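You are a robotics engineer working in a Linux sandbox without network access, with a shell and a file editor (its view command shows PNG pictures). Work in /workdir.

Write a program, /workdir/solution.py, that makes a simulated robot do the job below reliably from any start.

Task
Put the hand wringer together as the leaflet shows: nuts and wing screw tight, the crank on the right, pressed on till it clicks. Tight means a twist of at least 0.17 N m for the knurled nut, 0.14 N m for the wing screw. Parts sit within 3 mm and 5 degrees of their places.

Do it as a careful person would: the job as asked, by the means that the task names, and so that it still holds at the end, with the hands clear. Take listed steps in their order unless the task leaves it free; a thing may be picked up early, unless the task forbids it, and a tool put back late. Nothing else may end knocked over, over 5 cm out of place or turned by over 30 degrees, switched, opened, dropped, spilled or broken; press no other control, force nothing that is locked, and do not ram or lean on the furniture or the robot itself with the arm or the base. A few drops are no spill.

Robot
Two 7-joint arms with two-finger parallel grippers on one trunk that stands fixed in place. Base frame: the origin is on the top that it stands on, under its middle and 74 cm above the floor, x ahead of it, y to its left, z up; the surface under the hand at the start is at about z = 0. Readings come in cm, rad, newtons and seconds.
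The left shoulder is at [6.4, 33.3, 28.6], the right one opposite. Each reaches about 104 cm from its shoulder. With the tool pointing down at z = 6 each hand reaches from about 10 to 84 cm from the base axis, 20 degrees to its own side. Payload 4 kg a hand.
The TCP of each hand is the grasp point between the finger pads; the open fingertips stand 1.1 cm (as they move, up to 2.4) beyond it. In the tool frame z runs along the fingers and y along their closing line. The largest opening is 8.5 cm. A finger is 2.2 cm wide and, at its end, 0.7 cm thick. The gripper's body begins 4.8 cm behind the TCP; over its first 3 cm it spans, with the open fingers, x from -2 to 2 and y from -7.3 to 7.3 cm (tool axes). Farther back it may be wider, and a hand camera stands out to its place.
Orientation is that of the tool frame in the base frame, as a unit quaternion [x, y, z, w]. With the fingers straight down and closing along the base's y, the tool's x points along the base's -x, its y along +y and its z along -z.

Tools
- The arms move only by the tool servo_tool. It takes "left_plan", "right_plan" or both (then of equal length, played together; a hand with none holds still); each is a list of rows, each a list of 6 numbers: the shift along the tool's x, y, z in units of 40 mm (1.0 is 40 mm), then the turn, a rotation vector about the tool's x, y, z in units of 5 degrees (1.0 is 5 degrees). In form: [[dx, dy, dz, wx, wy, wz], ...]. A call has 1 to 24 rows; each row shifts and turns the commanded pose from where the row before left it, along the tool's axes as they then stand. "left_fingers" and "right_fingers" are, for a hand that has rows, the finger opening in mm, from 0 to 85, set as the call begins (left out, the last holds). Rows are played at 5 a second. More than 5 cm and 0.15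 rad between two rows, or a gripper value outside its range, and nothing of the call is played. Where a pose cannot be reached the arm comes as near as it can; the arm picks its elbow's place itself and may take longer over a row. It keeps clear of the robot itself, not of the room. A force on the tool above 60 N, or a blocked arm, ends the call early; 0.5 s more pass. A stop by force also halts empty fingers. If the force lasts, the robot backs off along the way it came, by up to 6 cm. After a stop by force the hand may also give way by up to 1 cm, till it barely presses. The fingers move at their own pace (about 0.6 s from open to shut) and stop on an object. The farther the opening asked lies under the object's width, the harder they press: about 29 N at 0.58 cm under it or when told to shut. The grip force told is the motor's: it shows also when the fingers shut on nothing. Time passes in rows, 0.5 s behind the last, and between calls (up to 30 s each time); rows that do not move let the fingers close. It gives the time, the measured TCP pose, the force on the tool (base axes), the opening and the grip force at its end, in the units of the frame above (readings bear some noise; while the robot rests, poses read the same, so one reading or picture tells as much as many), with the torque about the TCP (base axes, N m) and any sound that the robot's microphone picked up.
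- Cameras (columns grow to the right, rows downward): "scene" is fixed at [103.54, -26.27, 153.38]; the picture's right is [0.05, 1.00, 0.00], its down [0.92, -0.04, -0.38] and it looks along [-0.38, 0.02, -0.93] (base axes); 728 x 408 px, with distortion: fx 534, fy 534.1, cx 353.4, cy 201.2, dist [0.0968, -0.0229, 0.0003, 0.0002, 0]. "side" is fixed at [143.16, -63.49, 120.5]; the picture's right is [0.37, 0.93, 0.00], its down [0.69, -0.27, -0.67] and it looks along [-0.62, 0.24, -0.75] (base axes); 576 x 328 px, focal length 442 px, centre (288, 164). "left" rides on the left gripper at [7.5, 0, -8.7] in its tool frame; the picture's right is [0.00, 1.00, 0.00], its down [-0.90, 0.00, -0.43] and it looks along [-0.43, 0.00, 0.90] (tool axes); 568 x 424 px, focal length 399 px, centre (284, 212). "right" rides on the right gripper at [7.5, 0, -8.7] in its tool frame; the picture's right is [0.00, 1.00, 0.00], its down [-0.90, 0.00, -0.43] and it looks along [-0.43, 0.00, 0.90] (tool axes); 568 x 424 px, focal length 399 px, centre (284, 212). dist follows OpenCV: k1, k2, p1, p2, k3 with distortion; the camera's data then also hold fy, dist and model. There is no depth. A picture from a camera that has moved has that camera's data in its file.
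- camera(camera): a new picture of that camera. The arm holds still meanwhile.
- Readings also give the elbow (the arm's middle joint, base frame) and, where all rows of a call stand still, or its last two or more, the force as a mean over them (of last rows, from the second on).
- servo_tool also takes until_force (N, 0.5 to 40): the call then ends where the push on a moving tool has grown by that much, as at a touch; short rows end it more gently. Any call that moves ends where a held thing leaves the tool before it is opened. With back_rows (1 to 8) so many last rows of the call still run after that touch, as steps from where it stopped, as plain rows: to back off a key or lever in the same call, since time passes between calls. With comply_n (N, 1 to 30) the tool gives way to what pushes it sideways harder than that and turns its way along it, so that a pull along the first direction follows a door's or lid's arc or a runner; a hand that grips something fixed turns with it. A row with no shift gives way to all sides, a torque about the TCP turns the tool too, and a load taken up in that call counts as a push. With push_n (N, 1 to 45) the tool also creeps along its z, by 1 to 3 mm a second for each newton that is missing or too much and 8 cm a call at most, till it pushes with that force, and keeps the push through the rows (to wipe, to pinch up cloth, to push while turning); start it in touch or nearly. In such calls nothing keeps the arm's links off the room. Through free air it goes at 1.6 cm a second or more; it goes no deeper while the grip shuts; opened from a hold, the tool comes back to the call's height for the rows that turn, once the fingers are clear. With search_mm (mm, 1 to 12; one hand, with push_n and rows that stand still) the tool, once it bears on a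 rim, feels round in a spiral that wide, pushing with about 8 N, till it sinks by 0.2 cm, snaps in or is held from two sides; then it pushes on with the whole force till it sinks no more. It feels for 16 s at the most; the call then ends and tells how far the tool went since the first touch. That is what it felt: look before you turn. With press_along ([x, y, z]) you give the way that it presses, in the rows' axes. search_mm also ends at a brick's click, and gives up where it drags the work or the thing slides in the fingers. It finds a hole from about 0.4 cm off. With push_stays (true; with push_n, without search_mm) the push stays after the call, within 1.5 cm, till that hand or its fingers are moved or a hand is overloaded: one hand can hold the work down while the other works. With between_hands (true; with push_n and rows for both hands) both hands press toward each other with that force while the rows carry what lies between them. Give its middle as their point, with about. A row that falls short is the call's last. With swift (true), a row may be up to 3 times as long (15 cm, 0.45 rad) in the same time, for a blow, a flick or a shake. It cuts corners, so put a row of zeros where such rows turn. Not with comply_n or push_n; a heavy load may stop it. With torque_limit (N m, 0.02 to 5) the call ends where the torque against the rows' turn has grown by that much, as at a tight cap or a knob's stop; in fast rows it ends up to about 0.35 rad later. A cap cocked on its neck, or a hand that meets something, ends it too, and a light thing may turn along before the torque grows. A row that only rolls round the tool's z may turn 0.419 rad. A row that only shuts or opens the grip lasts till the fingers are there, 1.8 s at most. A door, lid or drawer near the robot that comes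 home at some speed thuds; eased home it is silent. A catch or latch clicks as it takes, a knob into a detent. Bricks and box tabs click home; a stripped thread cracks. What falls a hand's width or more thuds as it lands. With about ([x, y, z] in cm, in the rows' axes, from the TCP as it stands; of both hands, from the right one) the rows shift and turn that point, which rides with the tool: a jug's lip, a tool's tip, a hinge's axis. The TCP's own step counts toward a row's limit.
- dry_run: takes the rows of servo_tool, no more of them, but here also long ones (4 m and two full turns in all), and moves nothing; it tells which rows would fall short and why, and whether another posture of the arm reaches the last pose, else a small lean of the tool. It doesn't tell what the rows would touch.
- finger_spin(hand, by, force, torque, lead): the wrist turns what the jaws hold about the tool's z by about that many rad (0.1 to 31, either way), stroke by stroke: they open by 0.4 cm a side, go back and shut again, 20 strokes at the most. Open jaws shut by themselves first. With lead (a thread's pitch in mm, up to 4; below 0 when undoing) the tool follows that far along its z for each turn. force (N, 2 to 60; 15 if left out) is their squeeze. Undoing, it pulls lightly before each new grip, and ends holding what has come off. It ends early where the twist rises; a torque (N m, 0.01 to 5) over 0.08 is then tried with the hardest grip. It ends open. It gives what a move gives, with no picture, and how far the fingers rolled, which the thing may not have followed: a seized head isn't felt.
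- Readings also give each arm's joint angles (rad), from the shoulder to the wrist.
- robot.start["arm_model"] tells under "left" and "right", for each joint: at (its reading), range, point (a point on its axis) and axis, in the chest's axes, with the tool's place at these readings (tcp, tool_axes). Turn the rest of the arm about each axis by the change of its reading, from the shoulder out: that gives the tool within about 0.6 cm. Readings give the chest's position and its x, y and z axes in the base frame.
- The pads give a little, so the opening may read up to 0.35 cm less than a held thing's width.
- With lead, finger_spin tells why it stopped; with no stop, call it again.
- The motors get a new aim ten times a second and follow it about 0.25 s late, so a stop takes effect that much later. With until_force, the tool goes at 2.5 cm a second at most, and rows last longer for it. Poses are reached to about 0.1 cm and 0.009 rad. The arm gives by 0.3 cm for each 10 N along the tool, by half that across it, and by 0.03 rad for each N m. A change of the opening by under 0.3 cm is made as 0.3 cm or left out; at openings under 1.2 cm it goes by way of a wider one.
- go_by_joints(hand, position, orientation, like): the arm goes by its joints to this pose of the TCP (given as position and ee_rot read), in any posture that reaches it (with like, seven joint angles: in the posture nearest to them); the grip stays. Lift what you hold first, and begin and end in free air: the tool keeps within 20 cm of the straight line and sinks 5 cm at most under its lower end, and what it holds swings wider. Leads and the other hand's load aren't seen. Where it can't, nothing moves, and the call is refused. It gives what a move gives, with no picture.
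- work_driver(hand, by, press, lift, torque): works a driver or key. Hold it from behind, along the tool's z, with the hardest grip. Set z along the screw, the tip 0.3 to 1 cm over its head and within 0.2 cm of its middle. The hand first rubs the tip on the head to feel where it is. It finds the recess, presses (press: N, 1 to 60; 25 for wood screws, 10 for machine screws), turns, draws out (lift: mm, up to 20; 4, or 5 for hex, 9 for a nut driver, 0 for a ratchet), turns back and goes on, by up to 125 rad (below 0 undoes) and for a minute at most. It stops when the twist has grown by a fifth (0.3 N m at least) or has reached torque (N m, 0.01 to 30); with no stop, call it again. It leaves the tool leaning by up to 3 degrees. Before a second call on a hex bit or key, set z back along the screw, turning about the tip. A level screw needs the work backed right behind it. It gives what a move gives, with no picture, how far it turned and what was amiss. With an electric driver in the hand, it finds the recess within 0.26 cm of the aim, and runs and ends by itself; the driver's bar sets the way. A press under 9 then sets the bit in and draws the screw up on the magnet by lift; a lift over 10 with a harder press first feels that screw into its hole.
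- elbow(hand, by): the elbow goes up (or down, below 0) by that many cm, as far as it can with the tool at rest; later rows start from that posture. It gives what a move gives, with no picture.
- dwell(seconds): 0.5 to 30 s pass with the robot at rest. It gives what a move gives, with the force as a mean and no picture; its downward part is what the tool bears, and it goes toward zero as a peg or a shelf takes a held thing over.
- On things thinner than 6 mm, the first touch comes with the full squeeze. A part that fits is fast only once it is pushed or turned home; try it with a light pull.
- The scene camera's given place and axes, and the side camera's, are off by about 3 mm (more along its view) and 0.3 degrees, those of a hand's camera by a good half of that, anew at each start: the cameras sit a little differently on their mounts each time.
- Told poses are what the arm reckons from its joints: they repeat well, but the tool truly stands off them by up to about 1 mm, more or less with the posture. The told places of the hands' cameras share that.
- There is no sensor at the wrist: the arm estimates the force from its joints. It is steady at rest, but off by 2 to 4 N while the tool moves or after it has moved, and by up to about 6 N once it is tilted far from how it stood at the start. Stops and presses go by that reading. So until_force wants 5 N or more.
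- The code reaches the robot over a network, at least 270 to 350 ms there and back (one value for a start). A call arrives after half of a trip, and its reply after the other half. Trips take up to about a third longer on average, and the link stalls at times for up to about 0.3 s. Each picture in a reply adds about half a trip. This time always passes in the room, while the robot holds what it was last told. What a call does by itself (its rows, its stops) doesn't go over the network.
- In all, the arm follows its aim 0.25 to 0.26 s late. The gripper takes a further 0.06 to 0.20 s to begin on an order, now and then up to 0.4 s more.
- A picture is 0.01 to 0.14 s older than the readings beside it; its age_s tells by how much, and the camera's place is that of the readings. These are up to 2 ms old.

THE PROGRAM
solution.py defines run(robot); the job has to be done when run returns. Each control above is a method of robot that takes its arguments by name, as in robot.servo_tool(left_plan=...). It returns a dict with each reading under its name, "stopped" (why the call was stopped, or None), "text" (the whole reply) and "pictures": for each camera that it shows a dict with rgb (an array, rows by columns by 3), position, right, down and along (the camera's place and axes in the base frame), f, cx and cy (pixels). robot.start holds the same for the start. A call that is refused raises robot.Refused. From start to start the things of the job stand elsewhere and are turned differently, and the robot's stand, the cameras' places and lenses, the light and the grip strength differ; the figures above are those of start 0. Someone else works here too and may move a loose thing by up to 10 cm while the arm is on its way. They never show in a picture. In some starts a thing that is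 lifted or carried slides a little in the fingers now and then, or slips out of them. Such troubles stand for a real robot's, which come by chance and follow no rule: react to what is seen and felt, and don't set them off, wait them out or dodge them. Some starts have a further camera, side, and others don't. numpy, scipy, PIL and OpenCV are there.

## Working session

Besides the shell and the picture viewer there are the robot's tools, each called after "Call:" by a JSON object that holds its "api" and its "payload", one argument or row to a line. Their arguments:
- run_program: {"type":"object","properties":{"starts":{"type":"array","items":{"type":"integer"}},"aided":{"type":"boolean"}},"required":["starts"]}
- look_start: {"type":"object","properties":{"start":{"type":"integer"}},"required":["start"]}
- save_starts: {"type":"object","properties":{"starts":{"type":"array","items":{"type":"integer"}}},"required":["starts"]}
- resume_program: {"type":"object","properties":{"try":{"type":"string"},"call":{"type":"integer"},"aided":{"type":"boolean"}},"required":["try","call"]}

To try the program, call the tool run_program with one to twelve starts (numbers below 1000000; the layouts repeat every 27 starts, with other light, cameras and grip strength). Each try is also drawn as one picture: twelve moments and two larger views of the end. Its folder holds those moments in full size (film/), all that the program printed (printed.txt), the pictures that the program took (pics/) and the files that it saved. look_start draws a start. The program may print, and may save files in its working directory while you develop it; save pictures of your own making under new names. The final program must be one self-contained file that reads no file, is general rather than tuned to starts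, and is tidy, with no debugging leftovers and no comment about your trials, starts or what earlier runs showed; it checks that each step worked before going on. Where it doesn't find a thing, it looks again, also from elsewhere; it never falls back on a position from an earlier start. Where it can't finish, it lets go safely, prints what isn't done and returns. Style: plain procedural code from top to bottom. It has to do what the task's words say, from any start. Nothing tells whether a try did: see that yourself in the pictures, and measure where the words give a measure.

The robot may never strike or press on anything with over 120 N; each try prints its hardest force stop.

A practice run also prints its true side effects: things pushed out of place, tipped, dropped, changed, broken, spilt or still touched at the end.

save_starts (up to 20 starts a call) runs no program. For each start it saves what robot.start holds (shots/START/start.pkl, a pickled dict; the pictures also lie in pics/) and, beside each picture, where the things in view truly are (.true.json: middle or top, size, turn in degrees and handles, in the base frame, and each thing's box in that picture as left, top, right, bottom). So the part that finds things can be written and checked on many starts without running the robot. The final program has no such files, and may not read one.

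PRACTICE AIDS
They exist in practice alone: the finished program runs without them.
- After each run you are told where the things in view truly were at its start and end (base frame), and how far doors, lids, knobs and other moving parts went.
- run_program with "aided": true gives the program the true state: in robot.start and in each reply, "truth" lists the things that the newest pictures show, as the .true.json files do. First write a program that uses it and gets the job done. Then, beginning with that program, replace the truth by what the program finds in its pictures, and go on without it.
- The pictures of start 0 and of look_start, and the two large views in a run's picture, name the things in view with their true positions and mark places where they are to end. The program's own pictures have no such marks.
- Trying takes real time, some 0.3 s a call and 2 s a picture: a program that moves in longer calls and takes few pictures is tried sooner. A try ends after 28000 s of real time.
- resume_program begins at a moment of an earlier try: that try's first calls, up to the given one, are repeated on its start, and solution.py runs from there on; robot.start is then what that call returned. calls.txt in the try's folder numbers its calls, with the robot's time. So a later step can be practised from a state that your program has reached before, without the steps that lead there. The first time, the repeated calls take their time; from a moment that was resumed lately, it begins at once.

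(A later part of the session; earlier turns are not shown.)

```bash
cd /workdir; cat src/d_*.py
```

```text
# ---------------------------------------------------------------- the robot

# What the program knows: the last reply, where the cameras sit, what the hands hold, and the things.
W = Record(robot=None, reply=None, shoulder={}, mount={}, held={}, missed=[], things=[], frame=None, clicked=False,
           chance=np.random.default_rng(0))


def other_hand(hand):
    return HANDS[1 - HANDS.index(hand)]


def tool(hand):
    return pose(W.reply[hand + '_position'], Rotation.from_quat(W.reply[hand + '_ee_rot']).as_matrix())


def width(hand):
    return W.reply[hand + '_width']


def call(control, **arguments):
    W.reply = {**W.reply, **getattr(W.robot, control)(**arguments)}
    W.clicked = W.clicked or bool(re.search(r'heard:.*(snap|click)', W.reply['text']))
    return W.reply


def arm_bodies(hand):
    joints = [W.shoulder[hand] * (1, 1, 0), W.shoulder[hand], np.array(W.reply[hand + '_elbow']),
              apply(tool(hand), (0, 0, -WRIST))]
    return [(LIMB, pose(start + unit(end - start) * along) @ aligned(end - start))
            for start, end in zip(joints, joints[1:]) for along in np.linspace(0, np.linalg.norm(end - start) - 12, 3)]


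def robot_bodies():
    return [(TRUNK, np.eye(4))] + [body for hand in HANDS for body in arm_bodies(hand) + [hand_at(width(hand), tool(hand))]]


def named(name):
    return next(thing for thing in W.things if thing.name == name)


def body_of(thing):
    return thing.sort.form, thing.T


def bodies(*but):
    """The things whose places are known."""
    return [body_of(thing) for thing in W.things if thing.T is not None and not thing.astray and not any(thing is one for one in but)]


def obstacles(hand, *but):
    far = other_hand(hand)
    return (bodies(W.held[hand], *but) + [(TRUNK, np.eye(4)), hand_at(width(far), tool(far))]
            + arm_bodies(far) + arm_bodies(hand)[:3])


def picture(camera):
    shot = call('camera', camera=camera)['pictures'][camera]
    view = view_of(shot, robot_bodies())
    view.camera = camera
    if camera in HANDS:
        view.tool = view.T @ inv(CAMERA)
        view.T = view.tool @ W.mount[camera]
    return view


def posture(hand, T):
    """For these tool poses, with the elbow up: the wrist, its distance from the shoulder, and the way the forearm points."""
    wrist = T[..., :3, 3] - WRIST * T[..., :3, 2]
    line = unit(wrist - W.shoulder[hand])
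    length = dot(line, wrist - W.shoulder[hand])
    cosine = np.clip((FOREARM ** 2 + length ** 2 - UPPER_ARM ** 2) / (2 * FOREARM * length), -1, 1)
    return wrist, length, line * cosine - unit((0, 0, 1) - line * line[..., 2:]) * np.sqrt(1 - cosine ** 2)


def off_walls(hand, T, swivel=16):
    """Whether the wrist and the elbow, also if it swivels, keep off the walls behind the wringer and the robot."""
    wrist, _, forearm = posture(hand, T)
    line = unit(wrist - W.shoulder[hand])
    along = line * dot(line, forearm)
    joints = [wrist - FOREARM * (along + np.cos(angle) * (forearm - along) + np.sin(angle) * np.cross(line, forearm))
              for angle in np.radians([-swivel, 0, swivel])]
    return (apply(inv(W.frame.T), joints + [wrist])[..., :2] < (90, 39)).all((0, -1))


def raise_elbow(hand):
    """The elbow lags when the arm swings round; this brings it back over the line from shoulder to wrist."""
    wrist, _, forearm = posture(hand, tool(hand))
    if np.linalg.norm(wrist - FOREARM * forearm - W.reply[hand + '_elbow']) > 5:
        call('elbow', hand=hand, by=30)


def reaches(hand, T, straightest=.96):
    """Whether the arm takes these tool poses at ease and has not missed them before."""
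    x, z = T[..., :3, 0], T[..., :3, 2]
    wrist, length, forearm = posture(hand, T)
    bend = dot(forearm, z)
    downward = dot(unit(z - forearm * bend), unit(forearm * forearm[..., 2:] - (0, 0, 1)))
    easy = ((25.5 < length) & (length < 72.7) & (-.41 < bend) & (bend < straightest) & (downward > -.3)
            & (dot(unit(forearm - z * bend), x) > -.87) & (dot(wrist[..., :2], wrist[..., :2]) > 10.5 ** 2))[..., 0]
    easy = easy & off_walls(hand, T)
    for which, missed in W.missed:
        if which == hand:
            easy = easy & (np.abs((T - missed) * (1, 1, 1, .05)).max((-2, -1)) > .14)
    return easy


def twisted(hand, T):
    """How far round the wrist is rolled in these tool poses, from 0 to 1."""
    return (1 - dot(unit(T[..., :2, 3] - W.shoulder[hand][:2]), unit(T[..., :2, 0]))[..., 0]) / 2


def to_polar(hand, T):
    """A tool pose as azimuth about the arm's base, radius, height, lean (two angles) and roll."""
    offset = T[:2, 3] - W.shoulder[hand][:2]
    local = turn(z=-bearing_of(offset)) @ T
    lean = aligned(-local[:3, 2])
    return np.r_[bearing_of(offset), np.linalg.norm(offset), T[2, 3], steps_of(lean)[3:5],
                 bearing_of((inv(lean) @ local)[:3, 0])]


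def from_polar(hand, place):
    azimuth, radius, height, lean_x, lean_y, roll = place
    return (shift(*W.shoulder[hand][:2]) @ turn(z=azimuth) @ shift(radius, 0, height) @ turn(lean_x, lean_y)
            @ turn(z=roll) @ DOWN)


def straight(start, end, step=3.5):
    """The poses of a straight move, a row apart."""
    change = steps_of(inv(start) @ end)
    count = int(max(np.linalg.norm(change[:3]) / step, np.linalg.norm(change[3:]) / min(8, 5 * step)) + .999) or 1
    return [start @ twist(change * (i + 1) / count) for i in range(count)]


def swung(hand, start, end, step=4.4):
    """The poses of a move round the arm's own base, between two polar places."""
    change = np.abs(end - start)
    length = np.linalg.norm([np.radians(change[0]) * max(start[1], end[1]), change[1], change[2]])
    count = int(max(length / step, (abs(end[0] - start[0] + end[5] - start[5]) + change[3] + change[4]
                                   + change[0] * np.radians(np.abs(np.r_[start[3:5], end[3:5]]).max())) / 8)) + 1
    return [from_polar(hand, start + (end - start) * (i + 1) / count) for i in range(count)]


def rows_of(start, path):
    return [(steps_of(inv(A) @ B) / (4, 4, 4, 5, 5, 5)).tolist() for A, B in zip([start] + path, path)]


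def can_follow(hand, path):
    some = [path[i] for i in sorted(set(np.linspace(len(path) - 1, 0, 24).round().astype(int)))]
    try:
        return 'fall short' not in W.robot.dry_run(**{hand + '_plan': rows_of(tool(hand), some)})['text']
    except W.robot.Refused:
        return False


def follow_load(hand):
    """Keeps track of the held thing; raises Mishap if it has left the fingers."""
    thing = W.held[hand]
    if thing:
        thing.T = tool(hand) @ thing.grip
        if width(hand) < thing.width - .45 or 'left the tool' in str(W.reply['stopped']):
            thing.grip, thing.astray, W.held[hand] = None, True, None
            raise Mishap(f'the {thing.name} has slipped out of the fingers')


def play(hand, path, opening=None, **options):
    """Moves the tool through the poses, ending with a short row. True if it got to the last."""
    if opening is not None:
        options[hand + '_fingers'] = float(np.clip(opening * 10, 0, 85))
    back = steps_of(inv(path[-1]) @ ([tool(hand)] + path)[-2])
    size = max(np.linalg.norm(back[:3]) / .25, np.linalg.norm(back[3:]) / 1.3)
    if size > 1.9:
        path = path[:-1] + [path[-1] @ twist(back / size), path[-1]]
    rows = rows_of(tool(hand), path)
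    for first in range(0, len(path), 24):
        reply = call('servo_tool', **{hand + '_plan': rows[first:first + 24]}, **options)
        follow_load(hand)
        distance, angle = apart(tool(hand), path[first:first + 24][-1])
        if reply['stopped'] or distance > 1 or angle > 3:
            return False
    return True


def move(hand, T, step=3.5, **options):
    return play(hand, straight(tool(hand), T, step), **options)


def lift(hand, by, step=2):
    return move(hand, shift(z=by) @ tool(hand), step)


def clearance(T, opening, others, load=None, enough=1.):
    """The room that the hand, and the (shape, grip) that it carries, have at this pose."""
    moving = [hand_at(opening, T)] + ([(load[0], T @ load[1])] if load else [])
    return min(min(gap(body, others, enough), apply(body[1], body[0].corners)[:, 2].min() + .2) for body in moving)


def fall_risk(hand, places):
    """What a way through these polar places costs with a load: it is better low, beside the frame and off the table's edge."""
    azimuth, radius, z = np.concatenate([np.linspace(a, b, 8) for a, b in zip(places, places[1:])])[:, :3].T
    spots = np.c_[radius * np.cos(np.radians(azimuth)), radius * np.sin(np.radians(azimuth)), z] + W.shoulder[hand] * (1, 1, 0)
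    x, y, z = apply(inv(W.frame.T), spots[1:]).T
    over = (np.abs(x) < 18) & (np.abs(y) < 10)
    return np.linalg.norm(np.diff(spots, axis=0), axis=1) @ (z / 4 + 4 * over + np.maximum(z / 3 - 22 - y, 0) ** 2)


def routes(hand, goal, opening):
    """Free ways for the hand from where it is to the goal: plain ones, low before high, and then winding ones."""
    held, ends = W.held[hand], (tool(hand), goal)
    load, others = held and (held.sort.form, held.grip), obstacles(hand)
    rooms = [clearance(T, opening, others, load, 1.5) - .1 for T in ends]
    if rooms[1] < 0:
        return
    start, end = (to_polar(hand, T) for T in ends)
    chance, tried = np.random.default_rng(0), {}

    def roomy(T):
        need = min([1.3] + [room + .05 * apart(T, one)[0] for room, one in zip(rooms, ends)])
        return (need < 1.3 or off_walls(hand, T)) and clearance(T, opening, others, load, need) >= need

    def free(a, b):
        if (*a, *b) not in tried:
            shares = chance.permutation(np.linspace(0, 1, 2 * len(swung(hand, a, b)) + 2)[1:])
            tried[(*a, *b)] = all(roomy(from_polar(hand, a + (b - a) * share)) for share in shares)
        return tried[(*a, *b)]

    def through(places):
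        legs = [swung(hand, a, b, 2.8 if held else 4.4) for a, b in zip(places, places[1:]) if np.abs(a - b).max() > .01]
        return [T for leg in legs for T in leg + leg[-1:]][:-1] or [goal]

    def raised(place, height):
        higher = [np.r_[place[0], place[1] + pull, max(height, place[2]), place[3:]]
                  for pull in sorted(np.arange(-21, 21.5, 1.5), key=abs)]
        return next((one for one in higher if reaches(hand, from_polar(hand, one))), place)

    plain, corners = [[start, end]], box(range(-36, 45, 8), (-17, -12, -5, 4, 12, 16), (0,)) if held else []
    for height in (1, 10, 13, 16, 20, 28, 34, 40):
        first, last = raised(start, height), raised(end, height)
        plain.append([start, first, last, end])
        for corner in corners if height < 28 else ():
            corner = apply(W.frame.T, corner) + (0, 0, (first[2] + last[2]) / 2)
            before, after = (np.linalg.norm(corner - T[:3, 3]) for T in ends)
            place = np.r_[to_polar(hand, pose(corner) @ DOWN)[:3], (after * start + before * end)[3:] / (before + after)]
            plain.append([start, first, place, last, end])
    for places in sorted(plain, key=lambda places: fall_risk(hand, places) + 5 * len(places)) if held else plain:
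        if (len(places) < 5 or reaches(hand, from_polar(hand, places[2]))) and all(map(free, places, places[1:])):
            yield through(places)
    trees = [[start]], [[end]]
    for trial in range(600):
        tree, facing_tree = trees[trial % 2], trees[1 - trial % 2]
        stem = tree[chance.integers(len(tree))]
        place = stem[-1] + chance.uniform() * ((0, 0, 16, 0, 0, 0) + chance.normal(size=6) * (10, 7, 8, 12, 12, 35))
        if place[2] < 48 and abs(place[5]) < 170 and reaches(hand, from_polar(hand, place)) and free(stem[-1], place):
            tree.append(stem + [place])
            other = max(facing_tree, key=lambda way: way[-1][2] + 15 * chance.uniform())
            if free(place, other[-1]):
                yield through((tree[-1] + other[::-1])[::1 - 2 * (trial % 2)])


def travel(hand, goal, opening=None, beyond=()):
    """Takes the hand to the goal through free air, if it can also go on from there to the poses beyond.

    Near a wall it goes in short stages, and minds the elbow before each."""
    if opening is not None and opening < width(hand) - 1 and clearance(tool(hand), opening, obstacles(hand)) > .5:
        play(hand, [tool(hand)] * 2, opening)
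    raise_elbow(hand)
    ways = itertools.islice(routes(hand, goal, max(width(hand), opening or 0)), 3)
    path = next((path for path in ways if can_follow(hand, path + list(beyond))), None)
    while path:
        count = max(4, np.argmin(np.r_[off_walls(hand, np.array(path), 45), False]))
        if not play(hand, path[:count], opening):
            lift(hand, 2)
            break
        path = path[count:]
        raise_elbow(hand)
        if not path:
            return True
    W.missed.append((hand, goal))
    return False


PARKED = {'right': (-40, 29, 42, 0, 0, 0), 'left': (-5, 36, 38, 0, 0, 0)}


def unfold(hand):
    """Parks an arm in its plain posture, from high in the air."""
    goal = from_polar(hand, PARKED[hand])
    for swivel in (0, .3, -.3):
        like = [np.radians(PARKED[hand][0]) * np.sign(W.model[hand]['axis'][0][2]) + swivel, 0, swivel, 1.5, 0, 1.6, 0]
        with suppress(W.robot.Refused):
            call('go_by_joints', hand=hand, position=goal[:3, 3].tolist(), like=like,
                 orientation=Rotation.from_matrix(goal[:3, :3]).as_quat().tolist())
            break


def park(hand):
    """Takes an arm out of the way; if the other one hems it in, that one first. A wound-up arm is unfolded."""
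    for rise, which in itertools.product((0, 4, 6, 8), (hand, other_hand(hand))):
        goal = from_polar(which, PARKED[which])
        parked = apart(tool(which), goal)[0] < 1 or (not rise or lift(which, rise)) and travel(which, goal)
        joints = W.reply[which + '_joint angles']
        if tool(which)[2, 3] > 36 and (joints[5] < 0 or abs(joints[2]) > 1.7 or rise and not parked):
            unfold(which)
        if apart(tool(hand), from_polar(hand, PARKED[hand]))[0] < 1:
            return
    raise Stuck(f'the {hand} arm finds no way back')


def crossed(hand, T):
    """Whether the arm would lie across the other one at this tool pose, as seen from above."""
    lines = [np.linspace((W.shoulder[which], wrist), (wrist, end[:3, 3]), 9).reshape(-1, 3)[:, :2]
             for which, end in ((hand, T), (other_hand(hand), tool(other_hand(hand)))) for wrist in [apply(end, (0, 0, -WRIST))]]
    return np.linalg.norm(lines[0][::2, None] - lines[1], axis=2).min() < 13


def look(hand, points, distance, but=(), leans=(0, 20, 40), seen_from=(), keep_off=()):
    """Brings the hand's camera to where it sees the points best from a new side. True if it got there."""
    middle, others, far = (points.min(0) + points.max(0)) / 2, obstacles(hand) + list(keep_off), other_hand(hand)
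    here, options, ranked = to_polar(hand, tool(hand)), [], []
    for lean in leans:
        for way, roll in itertools.product(range(0, 360, 45 if lean else 360), range(0, 360, 30)):
            T = pose(middle) @ turn(z=way) @ turn(y=lean) @ turn(z=roll - way) @ DOWN
            T = T @ pose(-apply(CAMERA, distance * unit((0, -.17, 1))))
            side = unit(apply(T, CAMERA[:3, 3]) - middle)
            if reaches(hand, T, .88) and not crossed(hand, T) and all(side @ unit(eye - middle) < .87 for eye in seen_from):
                options.append((lean / 200 + abs(to_polar(hand, T)[5] - here[5]) / 1500, T))
    screens = bodies(*but) + [(TRUNK, np.eye(4)), hand_at(width(far), tool(far))] + arm_bodies(far) + arm_bodies(hand)[:3]
    for cost, T in sorted(options, key=lambda option: option[0]):
        if len(ranked) > 2 and cost > sorted(option[0] for option in ranked)[2]:
            break
        if clearance(T, OPEN, others, enough=2) >= 2:
            lens = Record(T=T @ CAMERA, bodies=[hand_at(OPEN, T)], **W.lens)
            ranked.append((cost + 1 - in_sight(lens, points, screens).mean(), T))
    return any(travel(hand, T, OPEN) for _, T in sorted(ranked, key=lambda option: option[0])[:5])
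```

```bash
cd /workdir; cat src/e_*.py src/f_*.py
```

```text
# ---------------------------------------------------------------- finding the things

def add_thing(name, T=None):
    W.things.append(Record(name=name, sort=KINDS[name], T=T, fixed=not KINDS[name].holds, grip=None, astray=False,
                           askew=False, origins=[]))
    return W.things[-1]


def calibrate(hand, shot):
    """Finds how the camera sits on its mount, from the open fingers' pads in its picture."""
    view, y = view_of(shot, []), width(hand) / 2
    pads = shape(mirrored([finger(y, y + .155, 1.09, 1.09), finger(y + .155, y + .665, 1.09)], 'y'), spacing=.12)
    x, inner = pads.points[:, 0], np.abs(pads.points[:, 1]) < y + .01
    pads = only(pads, np.where(inner, (pads.points[:, 2] > -2.4) & (x < .8), x > .95))
    view.T = CAMERA
    T = np.eye(4)
    for reach in (.45, .25):
        T = fit(pads, T, [view], (.17, .17, .25, .1, .1, .1), reach=reach, pivot=CAMERA)
    W.mount[hand] = inv(T) @ CAMERA
    W.lens = dict(focal=view.focal, centre=view.centre, size=view.size)


def begin(robot):
    W.robot, W.reply, W.model = robot, robot.start, robot.start['arm_model']
    W.things, W.missed, W.frame = [], [], None
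    for hand in HANDS:
        W.shoulder[hand] = np.array([*W.model[hand]['point'][0][:2], 0]) + W.reply['chest position']
        W.held[hand] = None
        calibrate(hand, robot.start['pictures'][hand])


def patch(x, y, half_x, half_y):
    """Points on the table round a place given in the wringer's axes."""
    return apply(W.frame.T, box(np.linspace(x - half_x, x + half_x, 7), np.linspace(y - half_y, y + half_y, 5), (1.,)))


def middle_of(thing):
    return apply(thing.T, thing.sort.form.middle)


def twins(sort, T):
    return [T, T @ sort.twin] if sort.mark else [T]


def marked(sort, T, views, others):
    """How much the views speak for a pose rather than its twin, from -0.5 to 0.5."""
    score, in_view = support(sort.mark, T, views, others) if sort.mark else (0, 0)
    return score - .45 if in_view > .3 else 0.


def search(thing, views, centre, span, rests=None, reach=.5, count=5):
    """The best place for a thing within span of the centre: its support and its pose."""
    sort, others, found = thing.sort, bodies(thing), [(0., 0., None)]
    for rest in rests or sort.ready:
        for guess in candidates(sort, rest, views, centre, span, others, count):
            for score, in_view, T in (settled(sort, T, views, others, reach) for T in twins(sort, guess)):
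                if in_view > .6 and overlap((sort.form, T), others) < .12:
                    found.append((score * (1 + marked(sort, T, views, others)), score, T))
    return max(found, key=lambda one: one[0])[1:]


def find_frame(views):
    """Finds the wringer's frame and the leaflet, which stands behind it."""
    frame, leaflet = add_thing('frame'), add_thing('leaflet')
    score, frame.T = search(frame, views[-1:], (45, -15), 70, reach=1.2)
    if score < .3:
        score, frame.T = search(frame, views, (45, -15), 70, reach=1.2, count=10)
    if score < .2:
        raise Stuck('the frame is not to be seen')
    W.frame = frame
    find_leaflet(leaflet, views, W.frame.T[:2, 3], 55)
    if apply(inv(W.frame.T), middle_of(leaflet))[1] < 0:
        W.frame.T = W.frame.T @ turn(z=180)


def find_leaflet(leaflet, views, centre, span):
    others = bodies(leaflet)
    found = [settled(leaflet.sort, T, views, others, 2.5)
             for T in candidates(leaflet.sort, leaflet.sort.ready[0], views, centre, span, others, 10)]
    found = [one for one in found if apply(inv(one[2]), W.frame.T[:3, 3])[1] < 0 and one[1] > .4]
    if not found:
        raise Stuck('the leaflet is not to be seen')
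    leaflet.T = max(found, key=lambda one: one[0])[2]
    log('leaflet', max(found, key=lambda one: one[0])[:2], _loc(leaflet.T))


def nearer_hand(point):
    return min(HANDS, key=lambda hand: abs(np.linalg.norm((point - W.shoulder[hand])[:2]) - 45))


def look_round(places, distance, **options):
    """Pictures of the table at places in the wringer's axes, each by the hand that is better placed for it."""
    views, leaflet = [], W.things[1]
    for hand in HANDS:
        for place in places:
            points = patch(*place)
            x, y, _ = apply(inv(leaflet.T), points).T
            points = points[(y < -1) | (np.abs(x) > 23)]
            if len(points) > 3 and hand == nearer_hand(points.mean(0)):
                park(other_hand(hand))
                if look(hand, points, distance, [] if any(place[:2]) else [W.frame], **options):
                    views.append(picture(hand))
    return views


SURVEY = [(x, y, 16, 10) for x, y in ((0, 0), (0, 15), (-30, 6), (-30, -17), (0, -19), (30, -19), (32, 0), (32, 15))] \
    + [(18, 12, 8, 6)]
ROUND_FRAME = [(x, y, 8, 4) for x in (-10, 10) for y in (-9, 9)] + [(x, 0, 4, 8) for x in (-19, 19)]


def possible(thing, T):
    """Whether a thing could lie so: over the table, borne by something, and not inside anything."""
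    body, others = (thing.sort.form, T), bodies(thing)
    lowest = apply(T, thing.sort.form.corners)[:, 2].min()
    return lowest > -.5 and min(lowest, gap(body, others)) < .6 and overlap(body, others) < .15


def guesses(thing, views, centre, span):
    """Poses in which the views may show a thing within span of the centre, the likelier first."""
    sort, others = thing.sort, bodies(thing)
    found, spots = [search(thing, views, centre, span, [*sort.ready, *sort.rests], count=3 + span // 12)], []
    known = [body_of(one) for one in W.things if one.T is not None and not one.astray
             and one.sort.colour in (sort.colour, 'print', 'wood' if sort.colour in ('orange', 'brass') else None)]
    for view in () if sort.long else views:
        for spot in patches(view, sort.colour, known, others):
            x, y, z = apply(inv(W.frame.T), spot)
            on_base = abs(x) < 17.2 and abs(y) < 9.2 and z < 5.6
            if abs(x) < 76 and -29 < y < 47 and not on_base and all(np.linalg.norm(spot - one) > 2 for one in spots):
                spots.append(spot)
    starts = [pose(spot - sort.form.middle) for spot in sorted(spots, key=lambda spot: np.linalg.norm(spot - centre))]
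    if sort.long and thing.T is not None:
        starts = [shift(z=z - centre[2]) @ thing.T for z in np.arange(2, centre[2] + 3, 5)]
    for T in starts[:5 + span // 8]:
        points = apply(T, sort.form.inner[:20])
        near = sorted((view for view in views if in_sight(view, points, others).mean() > .2),
                      key=lambda view: np.linalg.norm(view.T[:3, 3] - points[0]))
        if near:
            score, in_view, T = tumbled(sort, T, near[:3], others, 3 if sort.long else .6)
            found.append((score * min(1, in_view + .4) * (.9 if possible(thing, T) else .7), T))
    log('  guesses', thing.name, span, [(round(float(score), 2), apply(inv(W.frame.T) @ T, sort.form.middle).round(1).tolist()) for score, T in found if T is not None])
    return [T for score, T in sorted(found, key=lambda one: -one[0])
            if score > .3 and overlap((sort.form, T), others) < .5]


def inspect(thing, guess):
    """Looks closely, from three sides, whether a thing is near that pose, and how it lies."""
    sort, others, points, views = thing.sort, bodies(thing), apply(guess, thing.sort.form.inner), []
    hand = nearer_hand(points.mean(0))
    for hand in (hand, other_hand(hand)):
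        while len(views) < 3:
            park(other_hand(hand))
            if not look(hand, points, 18 + 1.5 * sort.form.radius, [thing], (0, 20, 40, 55), [view.T[:3, 3] for view in views]):
                break
            views.append(picture(hand))
        if len(views) > 1:
            break
    if not views:
        return False
    askew, in_view, T = tumbled(sort, guess, views, others)
    level, rest = search(thing, views, apply(T, sort.form.middle), 2.5, [*sort.ready, *sort.rests], .3, 3)
    log('  inspect', thing.name, len(views), 'askew', askew, in_view, _loc(T), 'level', level, rest is not None and _loc(rest))
    if level > max(.45, askew - .1):
        thing.T, thing.astray, thing.askew = rest, False, False
    elif askew > .45 and in_view > .25 and possible(thing, T):
        thing.T = max(twins(sort, T), key=lambda T: marked(sort, T, views, others))
        thing.astray, thing.askew = False, True
    else:
        return False
    _truth([thing.name])
    return True


def try_out(thing, poses, tried):
    """Inspects the poses whose places have not been tried yet. True if the thing is at one of them."""
    for T in poses:
        spot = apply(T, thing.sort.form.middle)
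        if all(np.linalg.norm(spot - one) > 1.5 for one in tried):
            tried.append(spot)
            if inspect(thing, T):
                return True
    return False


def find_again(thing, views):
    """Looks for a thing that is not where it was: from above, then further round, then about the frame."""
    last, centre, thing.astray = thing.T, middle_of(thing), True
    x, y, _ = apply(inv(W.frame.T), centre)
    tried = []
    for places, span, leans in (([(x, y, 12, 12)], 15, (0, 20)),
                                ([(x + dx, y + dy, 12, 9) for dx in (-12, 12) for dy in (-9, 9)], 28, (0, 20, 40)),
                                (SURVEY, 80, (0, 20, 40)), (ROUND_FRAME, 30, (40, 55))):
        views = views + look_round(places, max(36, centre[2] + 22), leans=leans)
        tried = tried if span != 30 else []
        if try_out(thing, guesses(thing, views, centre, span)[:3] + [last] * (span > 15), tried):
            return
    raise Stuck(f'the {thing.name} is nowhere to be seen')


def take_stock(views):
    """Places the parts that the views show plainly, and then inspects the likely places of the others."""
    for closely in (False, True):
        for thing in [thing for thing in W.things if thing.T is None]:
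            if closely:
                try_out(thing, guesses(thing, views, W.frame.T[:3, 3], 58)[:3], [])
            else:
                score, T = search(thing, views, W.frame.T[:2, 3], 58)
                log('found', thing.name, round(score, 2), _loc(T) if T is not None else None)
                thing.T = T if score > .55 else None
            if thing.T is not None and thing.T[2, 3] > 2 and thing.name in STANDS:
                add_thing(STANDS[thing.name], shift(z=-thing.T[2, 3]) @ thing.T)


def survey():
    """Finds the frame and all the parts."""
    views = [view_of(shot, robot_bodies()) for shot in W.robot.start['pictures'].values()]
    for hand in ('left', 'right'):
        unfold(hand)
    views.append(picture('scene'))
    find_frame(views)
    close = look_round(SURVEY, 40)
    for reach in (1.2, .4):
        W.frame.T = settled(W.frame.sort, W.frame.T, [view for view in close if view.camera == 'right'], [], reach)[2]
    log('frame', _dv.fmt(W.frame.T))
    find_leaflet(W.things[1], views + close, W.things[1].T[:2, 3], 25)
    for name, sort in KINDS.items():
        for _ in range((name in PAIRS) + 1 if sort.holds else 0):
            add_thing(name)
    take_stock(close)
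    if any(thing.T is None for thing in W.things):
        take_stock(close + look_round([(x + 5, y - 4, 12, 8) for x, y, _, _ in SURVEY], 32, leans=(20, 40)))
    missing = [thing.name for thing in W.things if thing.T is None]
    if missing:
        raise Stuck('not found: ' + ', '.join(missing))


def check_round(thing, view):
    """Refits a thing and its neighbours to a close view. False if any of them had gone from its place."""
    gone = []
    for one in loose():
        if one is thing or gap(body_of(thing), [body_of(one)], 7) < 7:
            score, in_view, T = settled(one.sort, one.T, [view], bodies(one), slack=(.3, .3, .02, .1, .1, 3))
            log('  check', one.name, round(score, 2), round(in_view, 2), steps_of(inv(one.T) @ T).round(2))
            if score > .4 and (one is thing or in_view > .8):
                one.T = T
            elif score < (.4 if one is thing else .2) and in_view > (.2 if one is thing else .6):
                gone.append(one)
    for one in gone:
        find_again(one, [view])
    return not gone


# ---------------------------------------------------------------- choosing holds

UP = np.array([0., 0, 1])


def loose():
    return [thing for thing in W.things if not thing.fixed and thing.T is not None and thing.grip is None]


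def alike(sort, T, turns=None):
    """The poses in which a part looks the same as in T."""
    sides = [T] if sort.twin is None or sort.mark else [T, T @ sort.twin]
    return np.array([side @ turn(z=angle) for side in sides for angle in np.arange(0, 360, 360 / (turns or sort.turns or 24))])


def standing_obstacles(*but):
    return bodies(*but) + [(TRUNK, np.eye(4))] + arm_bodies('left')[:3] + arm_bodies('right')[:3]


def effort(hand, T, back):
    """What it costs the hand to come to these tool poses from so far back; infinite where it cannot."""
    able = ((T[..., 2, 2] < -.45) & (T[..., 2, :] @ (10, 0, -8.2, 1) > 1)
            & (np.linalg.norm(T[..., :2, 3] - W.shoulder[hand][:2], axis=-1) < 79) & reaches(hand, T) & reaches(hand, pose(back) @ T))
    stretch = np.maximum(posture(hand, pose(back) @ T)[1][..., 0] - 70, 0)
    return np.where(able, twisted(hand, T) + 3 * (1 + T[..., 2, 2]) + (hand == 'left') / 4 + stretch, np.inf)


def passes(T, way, distances, openings, others, margin):
    """Whether the hand has this much room at all those distances back from a pose, with each of the openings."""
    return all(clearance(pose(way * back) @ T, opening, others, enough=margin) >= margin
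               for opening in openings for back in distances)


def jaw_room(T, wide, body, others, margin):
    """The opening, a little over the body's width, with which the hand can come down to the pose; or None."""
    return next((opening for opening in (wide + 1.4, wide + .8)
                 if passes(T, UP, (0, 1.5, 3, 5, 7), (opening, wide), others, margin)
                 and passes(T, UP, (0, 1, 2, 4), [opening], [body], .1)), None)


def plans(thing, start, goal, rooms):
    """The ways to take a thing from start to the goal in one hold, the better ones first.

    rooms keeps, for the holds that have been tried, whether the jaws have room at the start."""
    holds, others, options, clear = thing.sort.holds, standing_obstacles(thing), [], {}
    costs = [hold.cost if (hold.seats or not goal.seat) and rooms.get(k, True) else np.inf for k, hold in enumerate(holds)]
    turning = np.array([[apart(start, T)[1] * min(thing.sort.form.radius, 10) / 1500] for T in goal.poses])
    for hand in HANDS:
        cost = costs + effort(hand, start @ thing.sort.poses, 6 * UP)
        some = np.flatnonzero(cost < np.inf)
        cost = cost[some] + effort(hand, goal.poses[:, None] @ thing.sort.poses[some], goal.hover * goal.way) + turning
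        options += [(cost[i, j], hand, i, some[j]) for i, j in np.argwhere(cost < np.inf)]
    for _, hand, i, k in sorted(options):
        wide, end = holds[k].width, goal.poses[i] @ holds[k].T
        key = tuple(end.round(2).flat)
        if key not in clear and rooms.get(k, True):
            clear[key] = passes(end, goal.way, np.linspace(goal.drop, goal.hover, 4), (wide + .8, wide), others, .12)
        if k not in rooms and clear[key]:
            rooms[k] = jaw_room(start @ holds[k].T, wide, (thing.sort.form, start), others, .3)
        if rooms.get(k) and clear[key]:
            yield Record(thing=thing, hand=hand, hold=holds[k], target=goal.poses[i], goal=goal)


def on_table(form, T):
    return apply(inv(W.frame.T) @ T, form.corners)[:, 1].min() > -24


def places(thing, rests):
    """Goals on the table for a thing that rests so: near it, with room round them, and if may be in reach of both hands."""
    sort, others, chosen = thing.sort, standing_obstacles(thing), []

    def cost(spot):
        stretch = sum(max(abs(np.linalg.norm((spot[:3, 3] - W.shoulder[hand])[:2]) - 49.5) - 18.5, 0) for hand in HANDS)
        brink = max(-12 - apply(inv(W.frame.T), spot[:3, 3])[1], 0)
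        return apart(spot, thing.T)[0] / 15 - gap((PAD, spot), others, 7) + (stretch + brink) / 5

    for spot in sorted((W.frame.T @ shift(x, y) for x in range(-40, 44, 3) for y in range(-18, 19, 3)), key=cost):
        if len(chosen) < 6 and all(apart(spot, one)[0] > 8 for one in chosen):
            poses = [spot @ turn(z=yaw) @ shift(*-apply(rest, sort.form.middle)[:2]) @ rest for rest in rests
                     for yaw in range(0, 360 // (sort.turns or 8) if abs(rest[2, 2]) > .99 else 360, 45)]
            poses = [T for T in poses if on_table(sort.form, T) and gap((sort.form, T), others, 1.5) >= 1.5]
            chosen += [spot] * bool(poses)
            yield from (Record(poses=alike(sort, T), way=UP, hover=3., drop=0., seat=False) for T in poses)


def relays(thing, goal):
    """The first of several holds that bring a thing to the goal: it is set upright, or before that on its side."""
    goals, rooms = [goal], {}
    for rests in (thing.sort.rests[:1], thing.sort.rests[1:]):
        useful = (place for place in places(thing, rests) if any(any(plans(thing, place.poses[0], one, {})) for one in goals))
        layer = []
        for place in itertools.islice(useful, 10):
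            layer.append(place)
            yield from plans(thing, thing.T, place, rooms)
        goals = layer or goals


def rescues(thing, *but):
    """Any holds that lift a thing out of where it lies, whatever they are good for after that."""
    form, others, holds = thing.sort.form, standing_obstacles(thing, *but), []
    built = [body_of(one) for one in W.things if one.fixed]
    if min(gap((form, shift(z=up) @ thing.T), built) for up in (1.5, 3, 5, 8)) < -.3:
        return
    for (wide, place, way), side in itertools.product(thing.sort.pinches, (1, -1)):
        closing = side * thing.T[:3, :3] @ way
        if abs(closing[2]) < .5:
            across = unit(np.cross(UP, closing))
            T = inv(thing.T) @ pose(apply(thing.T, place), np.c_[across, closing, np.cross(across, closing)])
            holds += [Record(width=wide, T=T @ turn(y=lean) @ shift(slide, 0, bite - tips_of(wide)),
                             cost=np.linalg.norm(place - form.middle) / 3 + abs(lean) / 30 + abs(slide) - 3 * bite)
                      for lean in range(-60, 61, 15) for slide in (0, .7, -.7) for bite in (.7, .4, .15)]
    poses = thing.T @ np.reshape([hold.T for hold in holds], (-1, 4, 4))
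    options = sorted((cost + holds[k].cost, hand, k) for hand in HANDS
                     for k, cost in enumerate(effort(hand, poses, 6 * UP)) if cost < np.inf)
    for margin, (_, hand, k) in itertools.product((.3, .1), options):
        if reaches(hand, shift(z=6) @ poses[k]) and jaw_room(poses[k], holds[k].width, body_of(thing), others, margin):
            yield Record(thing=thing, hand=hand, hold=holds[k])
```

```bash
cd /workdir; cat src/g_*.py
```

```text
# ---------------------------------------------------------------- picking up and putting down

def rest(hand, rows=3, **options):
    return play(hand, [tool(hand)] * rows, **options)


def ease(hand, T, way=UP):
    """Comes to a pose closely, from just short of it: the arm does not follow the very shortest moves."""
    return play(hand, straight(tool(hand), pose(.5 * way) @ T, 2) + [pose(.25 * way) @ T, T])


def feel(hand, T, force=7, step=.45):
    """Moves to the pose, or till the hand meets something. Returns how far short it stopped."""
    short = np.inf
    for _ in range(4):
        play(hand, straight(tool(hand), T, step), until_force=force)
        before, short = short, apart(tool(hand), T)[0]
        if short < .25 or short > before - .15:
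            break
    return short


def push(hand, way, force, rows=10, **options):
    """Presses against the way with this force."""
    call('servo_tool', **{hand + '_plan': [[0] * 6] * rows}, push_n=force,
         press_along=(-way @ tool(hand)[:3, :3]).tolist(), **options)
    follow_load(hand)


def withdraw(hand, by=5):
    """Draws the hand back, upward or along its fingers, whichever leaves it more room."""
    others, ends = obstacles(hand), (shift(z=by) @ tool(hand), tool(hand) @ shift(z=-by))
    rooms = [sum(clearance(T, width(hand), others, enough=.3) for T in straight(tool(hand), end, by / 5.5)) for end in ends]
    move(hand, ends[np.argmax(rooms)], 1.2)


def in_hand(hand, views, tool_pose, trust=.16):
    """Refits the held thing, which counts as having slid only if that fits better by trust. Returns its support."""
    follow_load(hand)
    thing = W.held[hand]
    form, others, pivot = thing.sort.form, bodies(thing), tool_pose @ shift(z=tips_of(thing.width) - .6)
    slack = (.07, 0, .06, 0, .15, 0) if len(views) > 1 else (.05, 0, .015, 0, .03, 0)
    fits = [fit(form, pivot @ shift(x) @ inv(pivot) @ tool_pose @ thing.grip, views, slack, others, .25, pivot)
            for x in ((0, -.3, .3) if thing.sort.long and len(views) > 1 else (0,))]
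    best = max(fits, key=lambda T: support(form, T, views, others, across=pivot[:3, 0])[0])
    score = steady = support(form, best, views, others)[0]
    for x, z, angle in [(0, 0, 0)] + list(itertools.product((-.5, .5), (0, .6), (-30 / form.radius, 30 / form.radius))):
        T = pivot @ shift(x, 0, z) @ turn(y=angle) @ inv(pivot) @ tool_pose @ thing.grip
        for reach in (.6, .25):
            T = fit(form, T, views, (.3, 0, .3, 0, 5, 0), others, reach, pivot)
        slid = support(form, T, views, others)[0]
        if slid > max(score, steady + trust):
            best, score = T, slid
        if score > .68:
            break
    log('  in hand', len(views), steady, score, steps_of(inv(pivot) @ best @ inv(thing.grip) @ inv(tool_pose) @ pivot).round(2)[[0, 2, 4]])
    thing.grip = inv(tool_pose) @ best
    thing.T = tool(hand) @ thing.grip
    return score


def pick(plan):
    """Takes a thing up in the planned hold. False if the hand cannot get there."""
    thing, hand, hold = plan.thing, plan.hand, plan.hold
    park(other_hand(hand))
    hover = shift(z=6) @ thing.T @ hold.T
    if not travel(hand, hover, OPEN if thing.sort.form.radius > 5 else min(OPEN, hold.width + 3.5), [thing.T @ hold.T]):
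        park(hand)
        return False
    if not check_round(thing, picture(hand)):
        raise Mishap(f'something has been moved near the {thing.name}')
    goal = thing.T @ hold.T
    rooms = (jaw_room(goal, hold.width, body_of(thing), obstacles(hand, thing), margin) for margin in (.2, .05))
    opening = next(filter(None, rooms), None)
    W.missed.append((hand, hover))
    if not opening:
        return False
    over = apply(thing.T, thing.sort.form.corners)[:, 2].max() + 1 - apply(goal, (0, 0, 2.4))[2]
    move(hand, shift(z=np.clip(over, 2.5, 5.5)) @ goal, 2, opening=opening)
    if feel(hand, goal) > .3:
        raise Mishap(f'the fingers met something over the {thing.name}')
    rest(hand, opening=max(hold.width - .7, 0))
    if abs(width(hand) - hold.width + .1) > .4:
        rest(hand, opening=opening)
        thing.astray = True
        raise Mishap(f'the fingers did not close on the {thing.name}')
    rise = max(4, backing(thing.sort, thing.T, UP, bodies(thing), .25, 12) + 1.5)
    thing.grip = twist(steps_of(inv(tool(hand)) @ goal) * (1, 0, 1, 0, 1, 0)) @ inv(hold.T)
    thing.width, thing.origins, W.held[hand] = hold.width, [] if thing.askew else [thing.T], thing
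    if feel(hand, shift(z=rise) @ goal, 20) > 1:
        let_go(hand)
        thing.astray = True
        raise Mishap(f'the {thing.name} does not come up')
    W.missed.pop()
    return True


def let_go(hand, wider=.8):
    thing, W.held[hand] = W.held[hand], None
    thing.grip = None
    rest(hand, opening=thing.width + wider)


def put_down(hand, targets=()):
    """Sets the held thing down: at one of the targets, where it came from, or on the table wherever there is room."""
    thing = W.held[hand]
    park(other_hand(hand))
    as_held = turn(z=-bearing_of(thing.T[:, 0])) @ pose(rotation=thing.T[:3, :3])
    rests = thing.sort.rests, [resting(thing.sort.form, *steps_of(as_held)[3:])]
    anywhere = (T for some in rests for place in places(thing, some) for T in place.poses)
    for target in itertools.chain(targets, thing.origins, anywhere):
        goal, hover = target @ inv(thing.grip), max(3, backing(thing.sort, target, UP, bodies(thing), .4, 5) + 1)
        if (effort(hand, goal, hover * UP) < np.inf and gap((thing.sort.form, target), [body_of(one) for one in loose()]) > .1
                and passes(goal, UP, (.2, 2), (thing.width + 1.2, thing.width), obstacles(hand), .1)
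                and travel(hand, shift(z=hover) @ goal, beyond=[goal])):
            break
    else:
        raise Stuck(f'there is no room to put the {thing.name} down')
    in_hand(hand, [picture(hand)], tool(hand))
    goal = target @ inv(thing.grip)
    move(hand, shift(z=hover - 1.5) @ goal, 1.5)
    short = feel(hand, shift(z=-.3) @ goal, 5, .2)
    log('  put down', _loc(target), short)
    let_go(hand, 1.2)
    thing.T, thing.astray, thing.askew = target, short > .8, False
    withdraw(hand, 6)
    if thing.astray:
        raise Mishap(f'the {thing.name} has come down on something')


def point_at(thing, point, way, onward):
    """Brings the shut fingertips before a point of a thing that faces that way, with room to go onward from it.

    Returns the hand and the pose in which it touches the point; or None."""
    tips, options = np.concatenate(mirrored([finger(0, .68, tips_of(0))], 'y')), []
    for side, lean, angle in itertools.product(range(0, 360, 15), (15, 30, 45, 60), (0, 180)):
        T = turn(z=side) @ turn(y=lean) @ turn(z=angle) @ DOWN
        if T[:3, 2] @ way < -.6:
            depths = apply(T, tips) @ way
            T = pose(point - apply(T, tips)[depths < depths.min() + .05].mean(0)) @ T
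            options += [(effort(hand, T, 2 * way) + 4 * abs(T[:3, 1] @ way), hand, T) for hand in HANDS]
    others = standing_obstacles(thing)
    for cost, hand, T in sorted(options, key=lambda option: option[0]):
        if cost < np.inf and passes(T, way, (0, 2), [0], others, .1) and passes(T, onward, (.5, 1), [0], others, .1):
            park(other_hand(hand))
            if travel(hand, pose(2 * way) @ T, 0, [T]):
                T = inv(on_frame(hand).offset) @ T
                ease(hand, pose(1.5 * way) @ T, way)
                return hand, T
    return None


def drag(thing):
    """Draws a thing toward more room, with the shut fingertips on top of it. False if no hand gets to it."""
    form, others = thing.sort.form, bodies(thing)
    ways = [turn(z=angle)[:3, 0] * 3.5 for angle in range(0, 360, 15)]
    rooms = [[gap((form, pose(share * way + .3 * UP) @ thing.T), others, 4) for share in (.3, .6, 1)] for way in ways]
    scores = [sum(room) + 5 * min(*room, 0) + W.chance.uniform() for room in rooms]
    inner = sorted(apply(thing.T, form.inner), key=lambda point: np.linalg.norm((point - middle_of(thing))[:2]))
    for point, k in itertools.product(inner[:60:12], np.argsort(scores)[:-4:-1]):
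        ray = np.linspace(point + 12 * UP, point, 240)
        top = ray[1:][~hidden(ray[1:], ray[0], [body_of(thing)])][-1]
        touch = on_table(form, pose(ways[k]) @ thing.T) and point_at(thing, top, UP, ways[k])
        if touch:
            hand, T = touch
            feel(hand, shift(z=-.8) @ T, 5, .3)
            move(hand, pose(ways[k]) @ tool(hand), .4, push_n=6, press_along=(-tool(hand)[2, :3]).tolist())
            lift(hand, 5)
            thing.T = pose(ways[k]) @ thing.T
            return True
    return False


def dislodge(thing):
    """Makes room round a thing that the hand cannot take as it lies: lifts it out, or else a neighbour, or drags it."""
    neighbours = (one for one in loose() if one is not thing and gap(body_of(thing), [body_of(one)], 5) < 5
                  and any(rescues(thing, one)))
    holds = itertools.chain(rescues(thing), itertools.chain.from_iterable(map(rescues, neighbours)))
    plan = next(filter(pick, itertools.islice(holds, 6)), None)
    if plan:
        log('rescue', plan.thing.name, plan.hand, plan.hold.width, plan.hold.cost)
        thing = plan.thing
        thing.origins = []
        put_down(plan.hand)
    elif not drag(thing):
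        return False
    if not inspect(thing, thing.T):
        find_again(thing, [])
    return True


def fetch(name, goal):
    """Takes up a part of that name so that it can go to the goal, after setting it down elsewhere if need be."""
    setbacks = 0
    while setbacks < 25:
        things = sorted((thing for thing in loose() if thing.name == name), key=lambda thing: apart(thing.T, goal.poses[0])[0])
        plan = next(itertools.chain(*[plans(thing, thing.T, goal, {}) for thing in things if not thing.askew],
                                    *[relays(thing, goal) for thing in things]), None)
        setbacks += 1 if plan else 5
        log('none' if not plan else 'plan' if plan.goal is goal else 'relay', name, *([plan.hand, plan.hold.cost, _loc(plan.thing.T @ plan.hold.T)] if plan else []))
        if not plan and not any(map(dislodge, things)):
            break
        if plan and pick(plan):
            if plan.goal is goal:
                return plan
            put_down(plan.hand, [plan.target])
    W.missed = []
    for thing in things:
        thing.astray = True
    raise Mishap(f'the {name} cannot be taken up')
```

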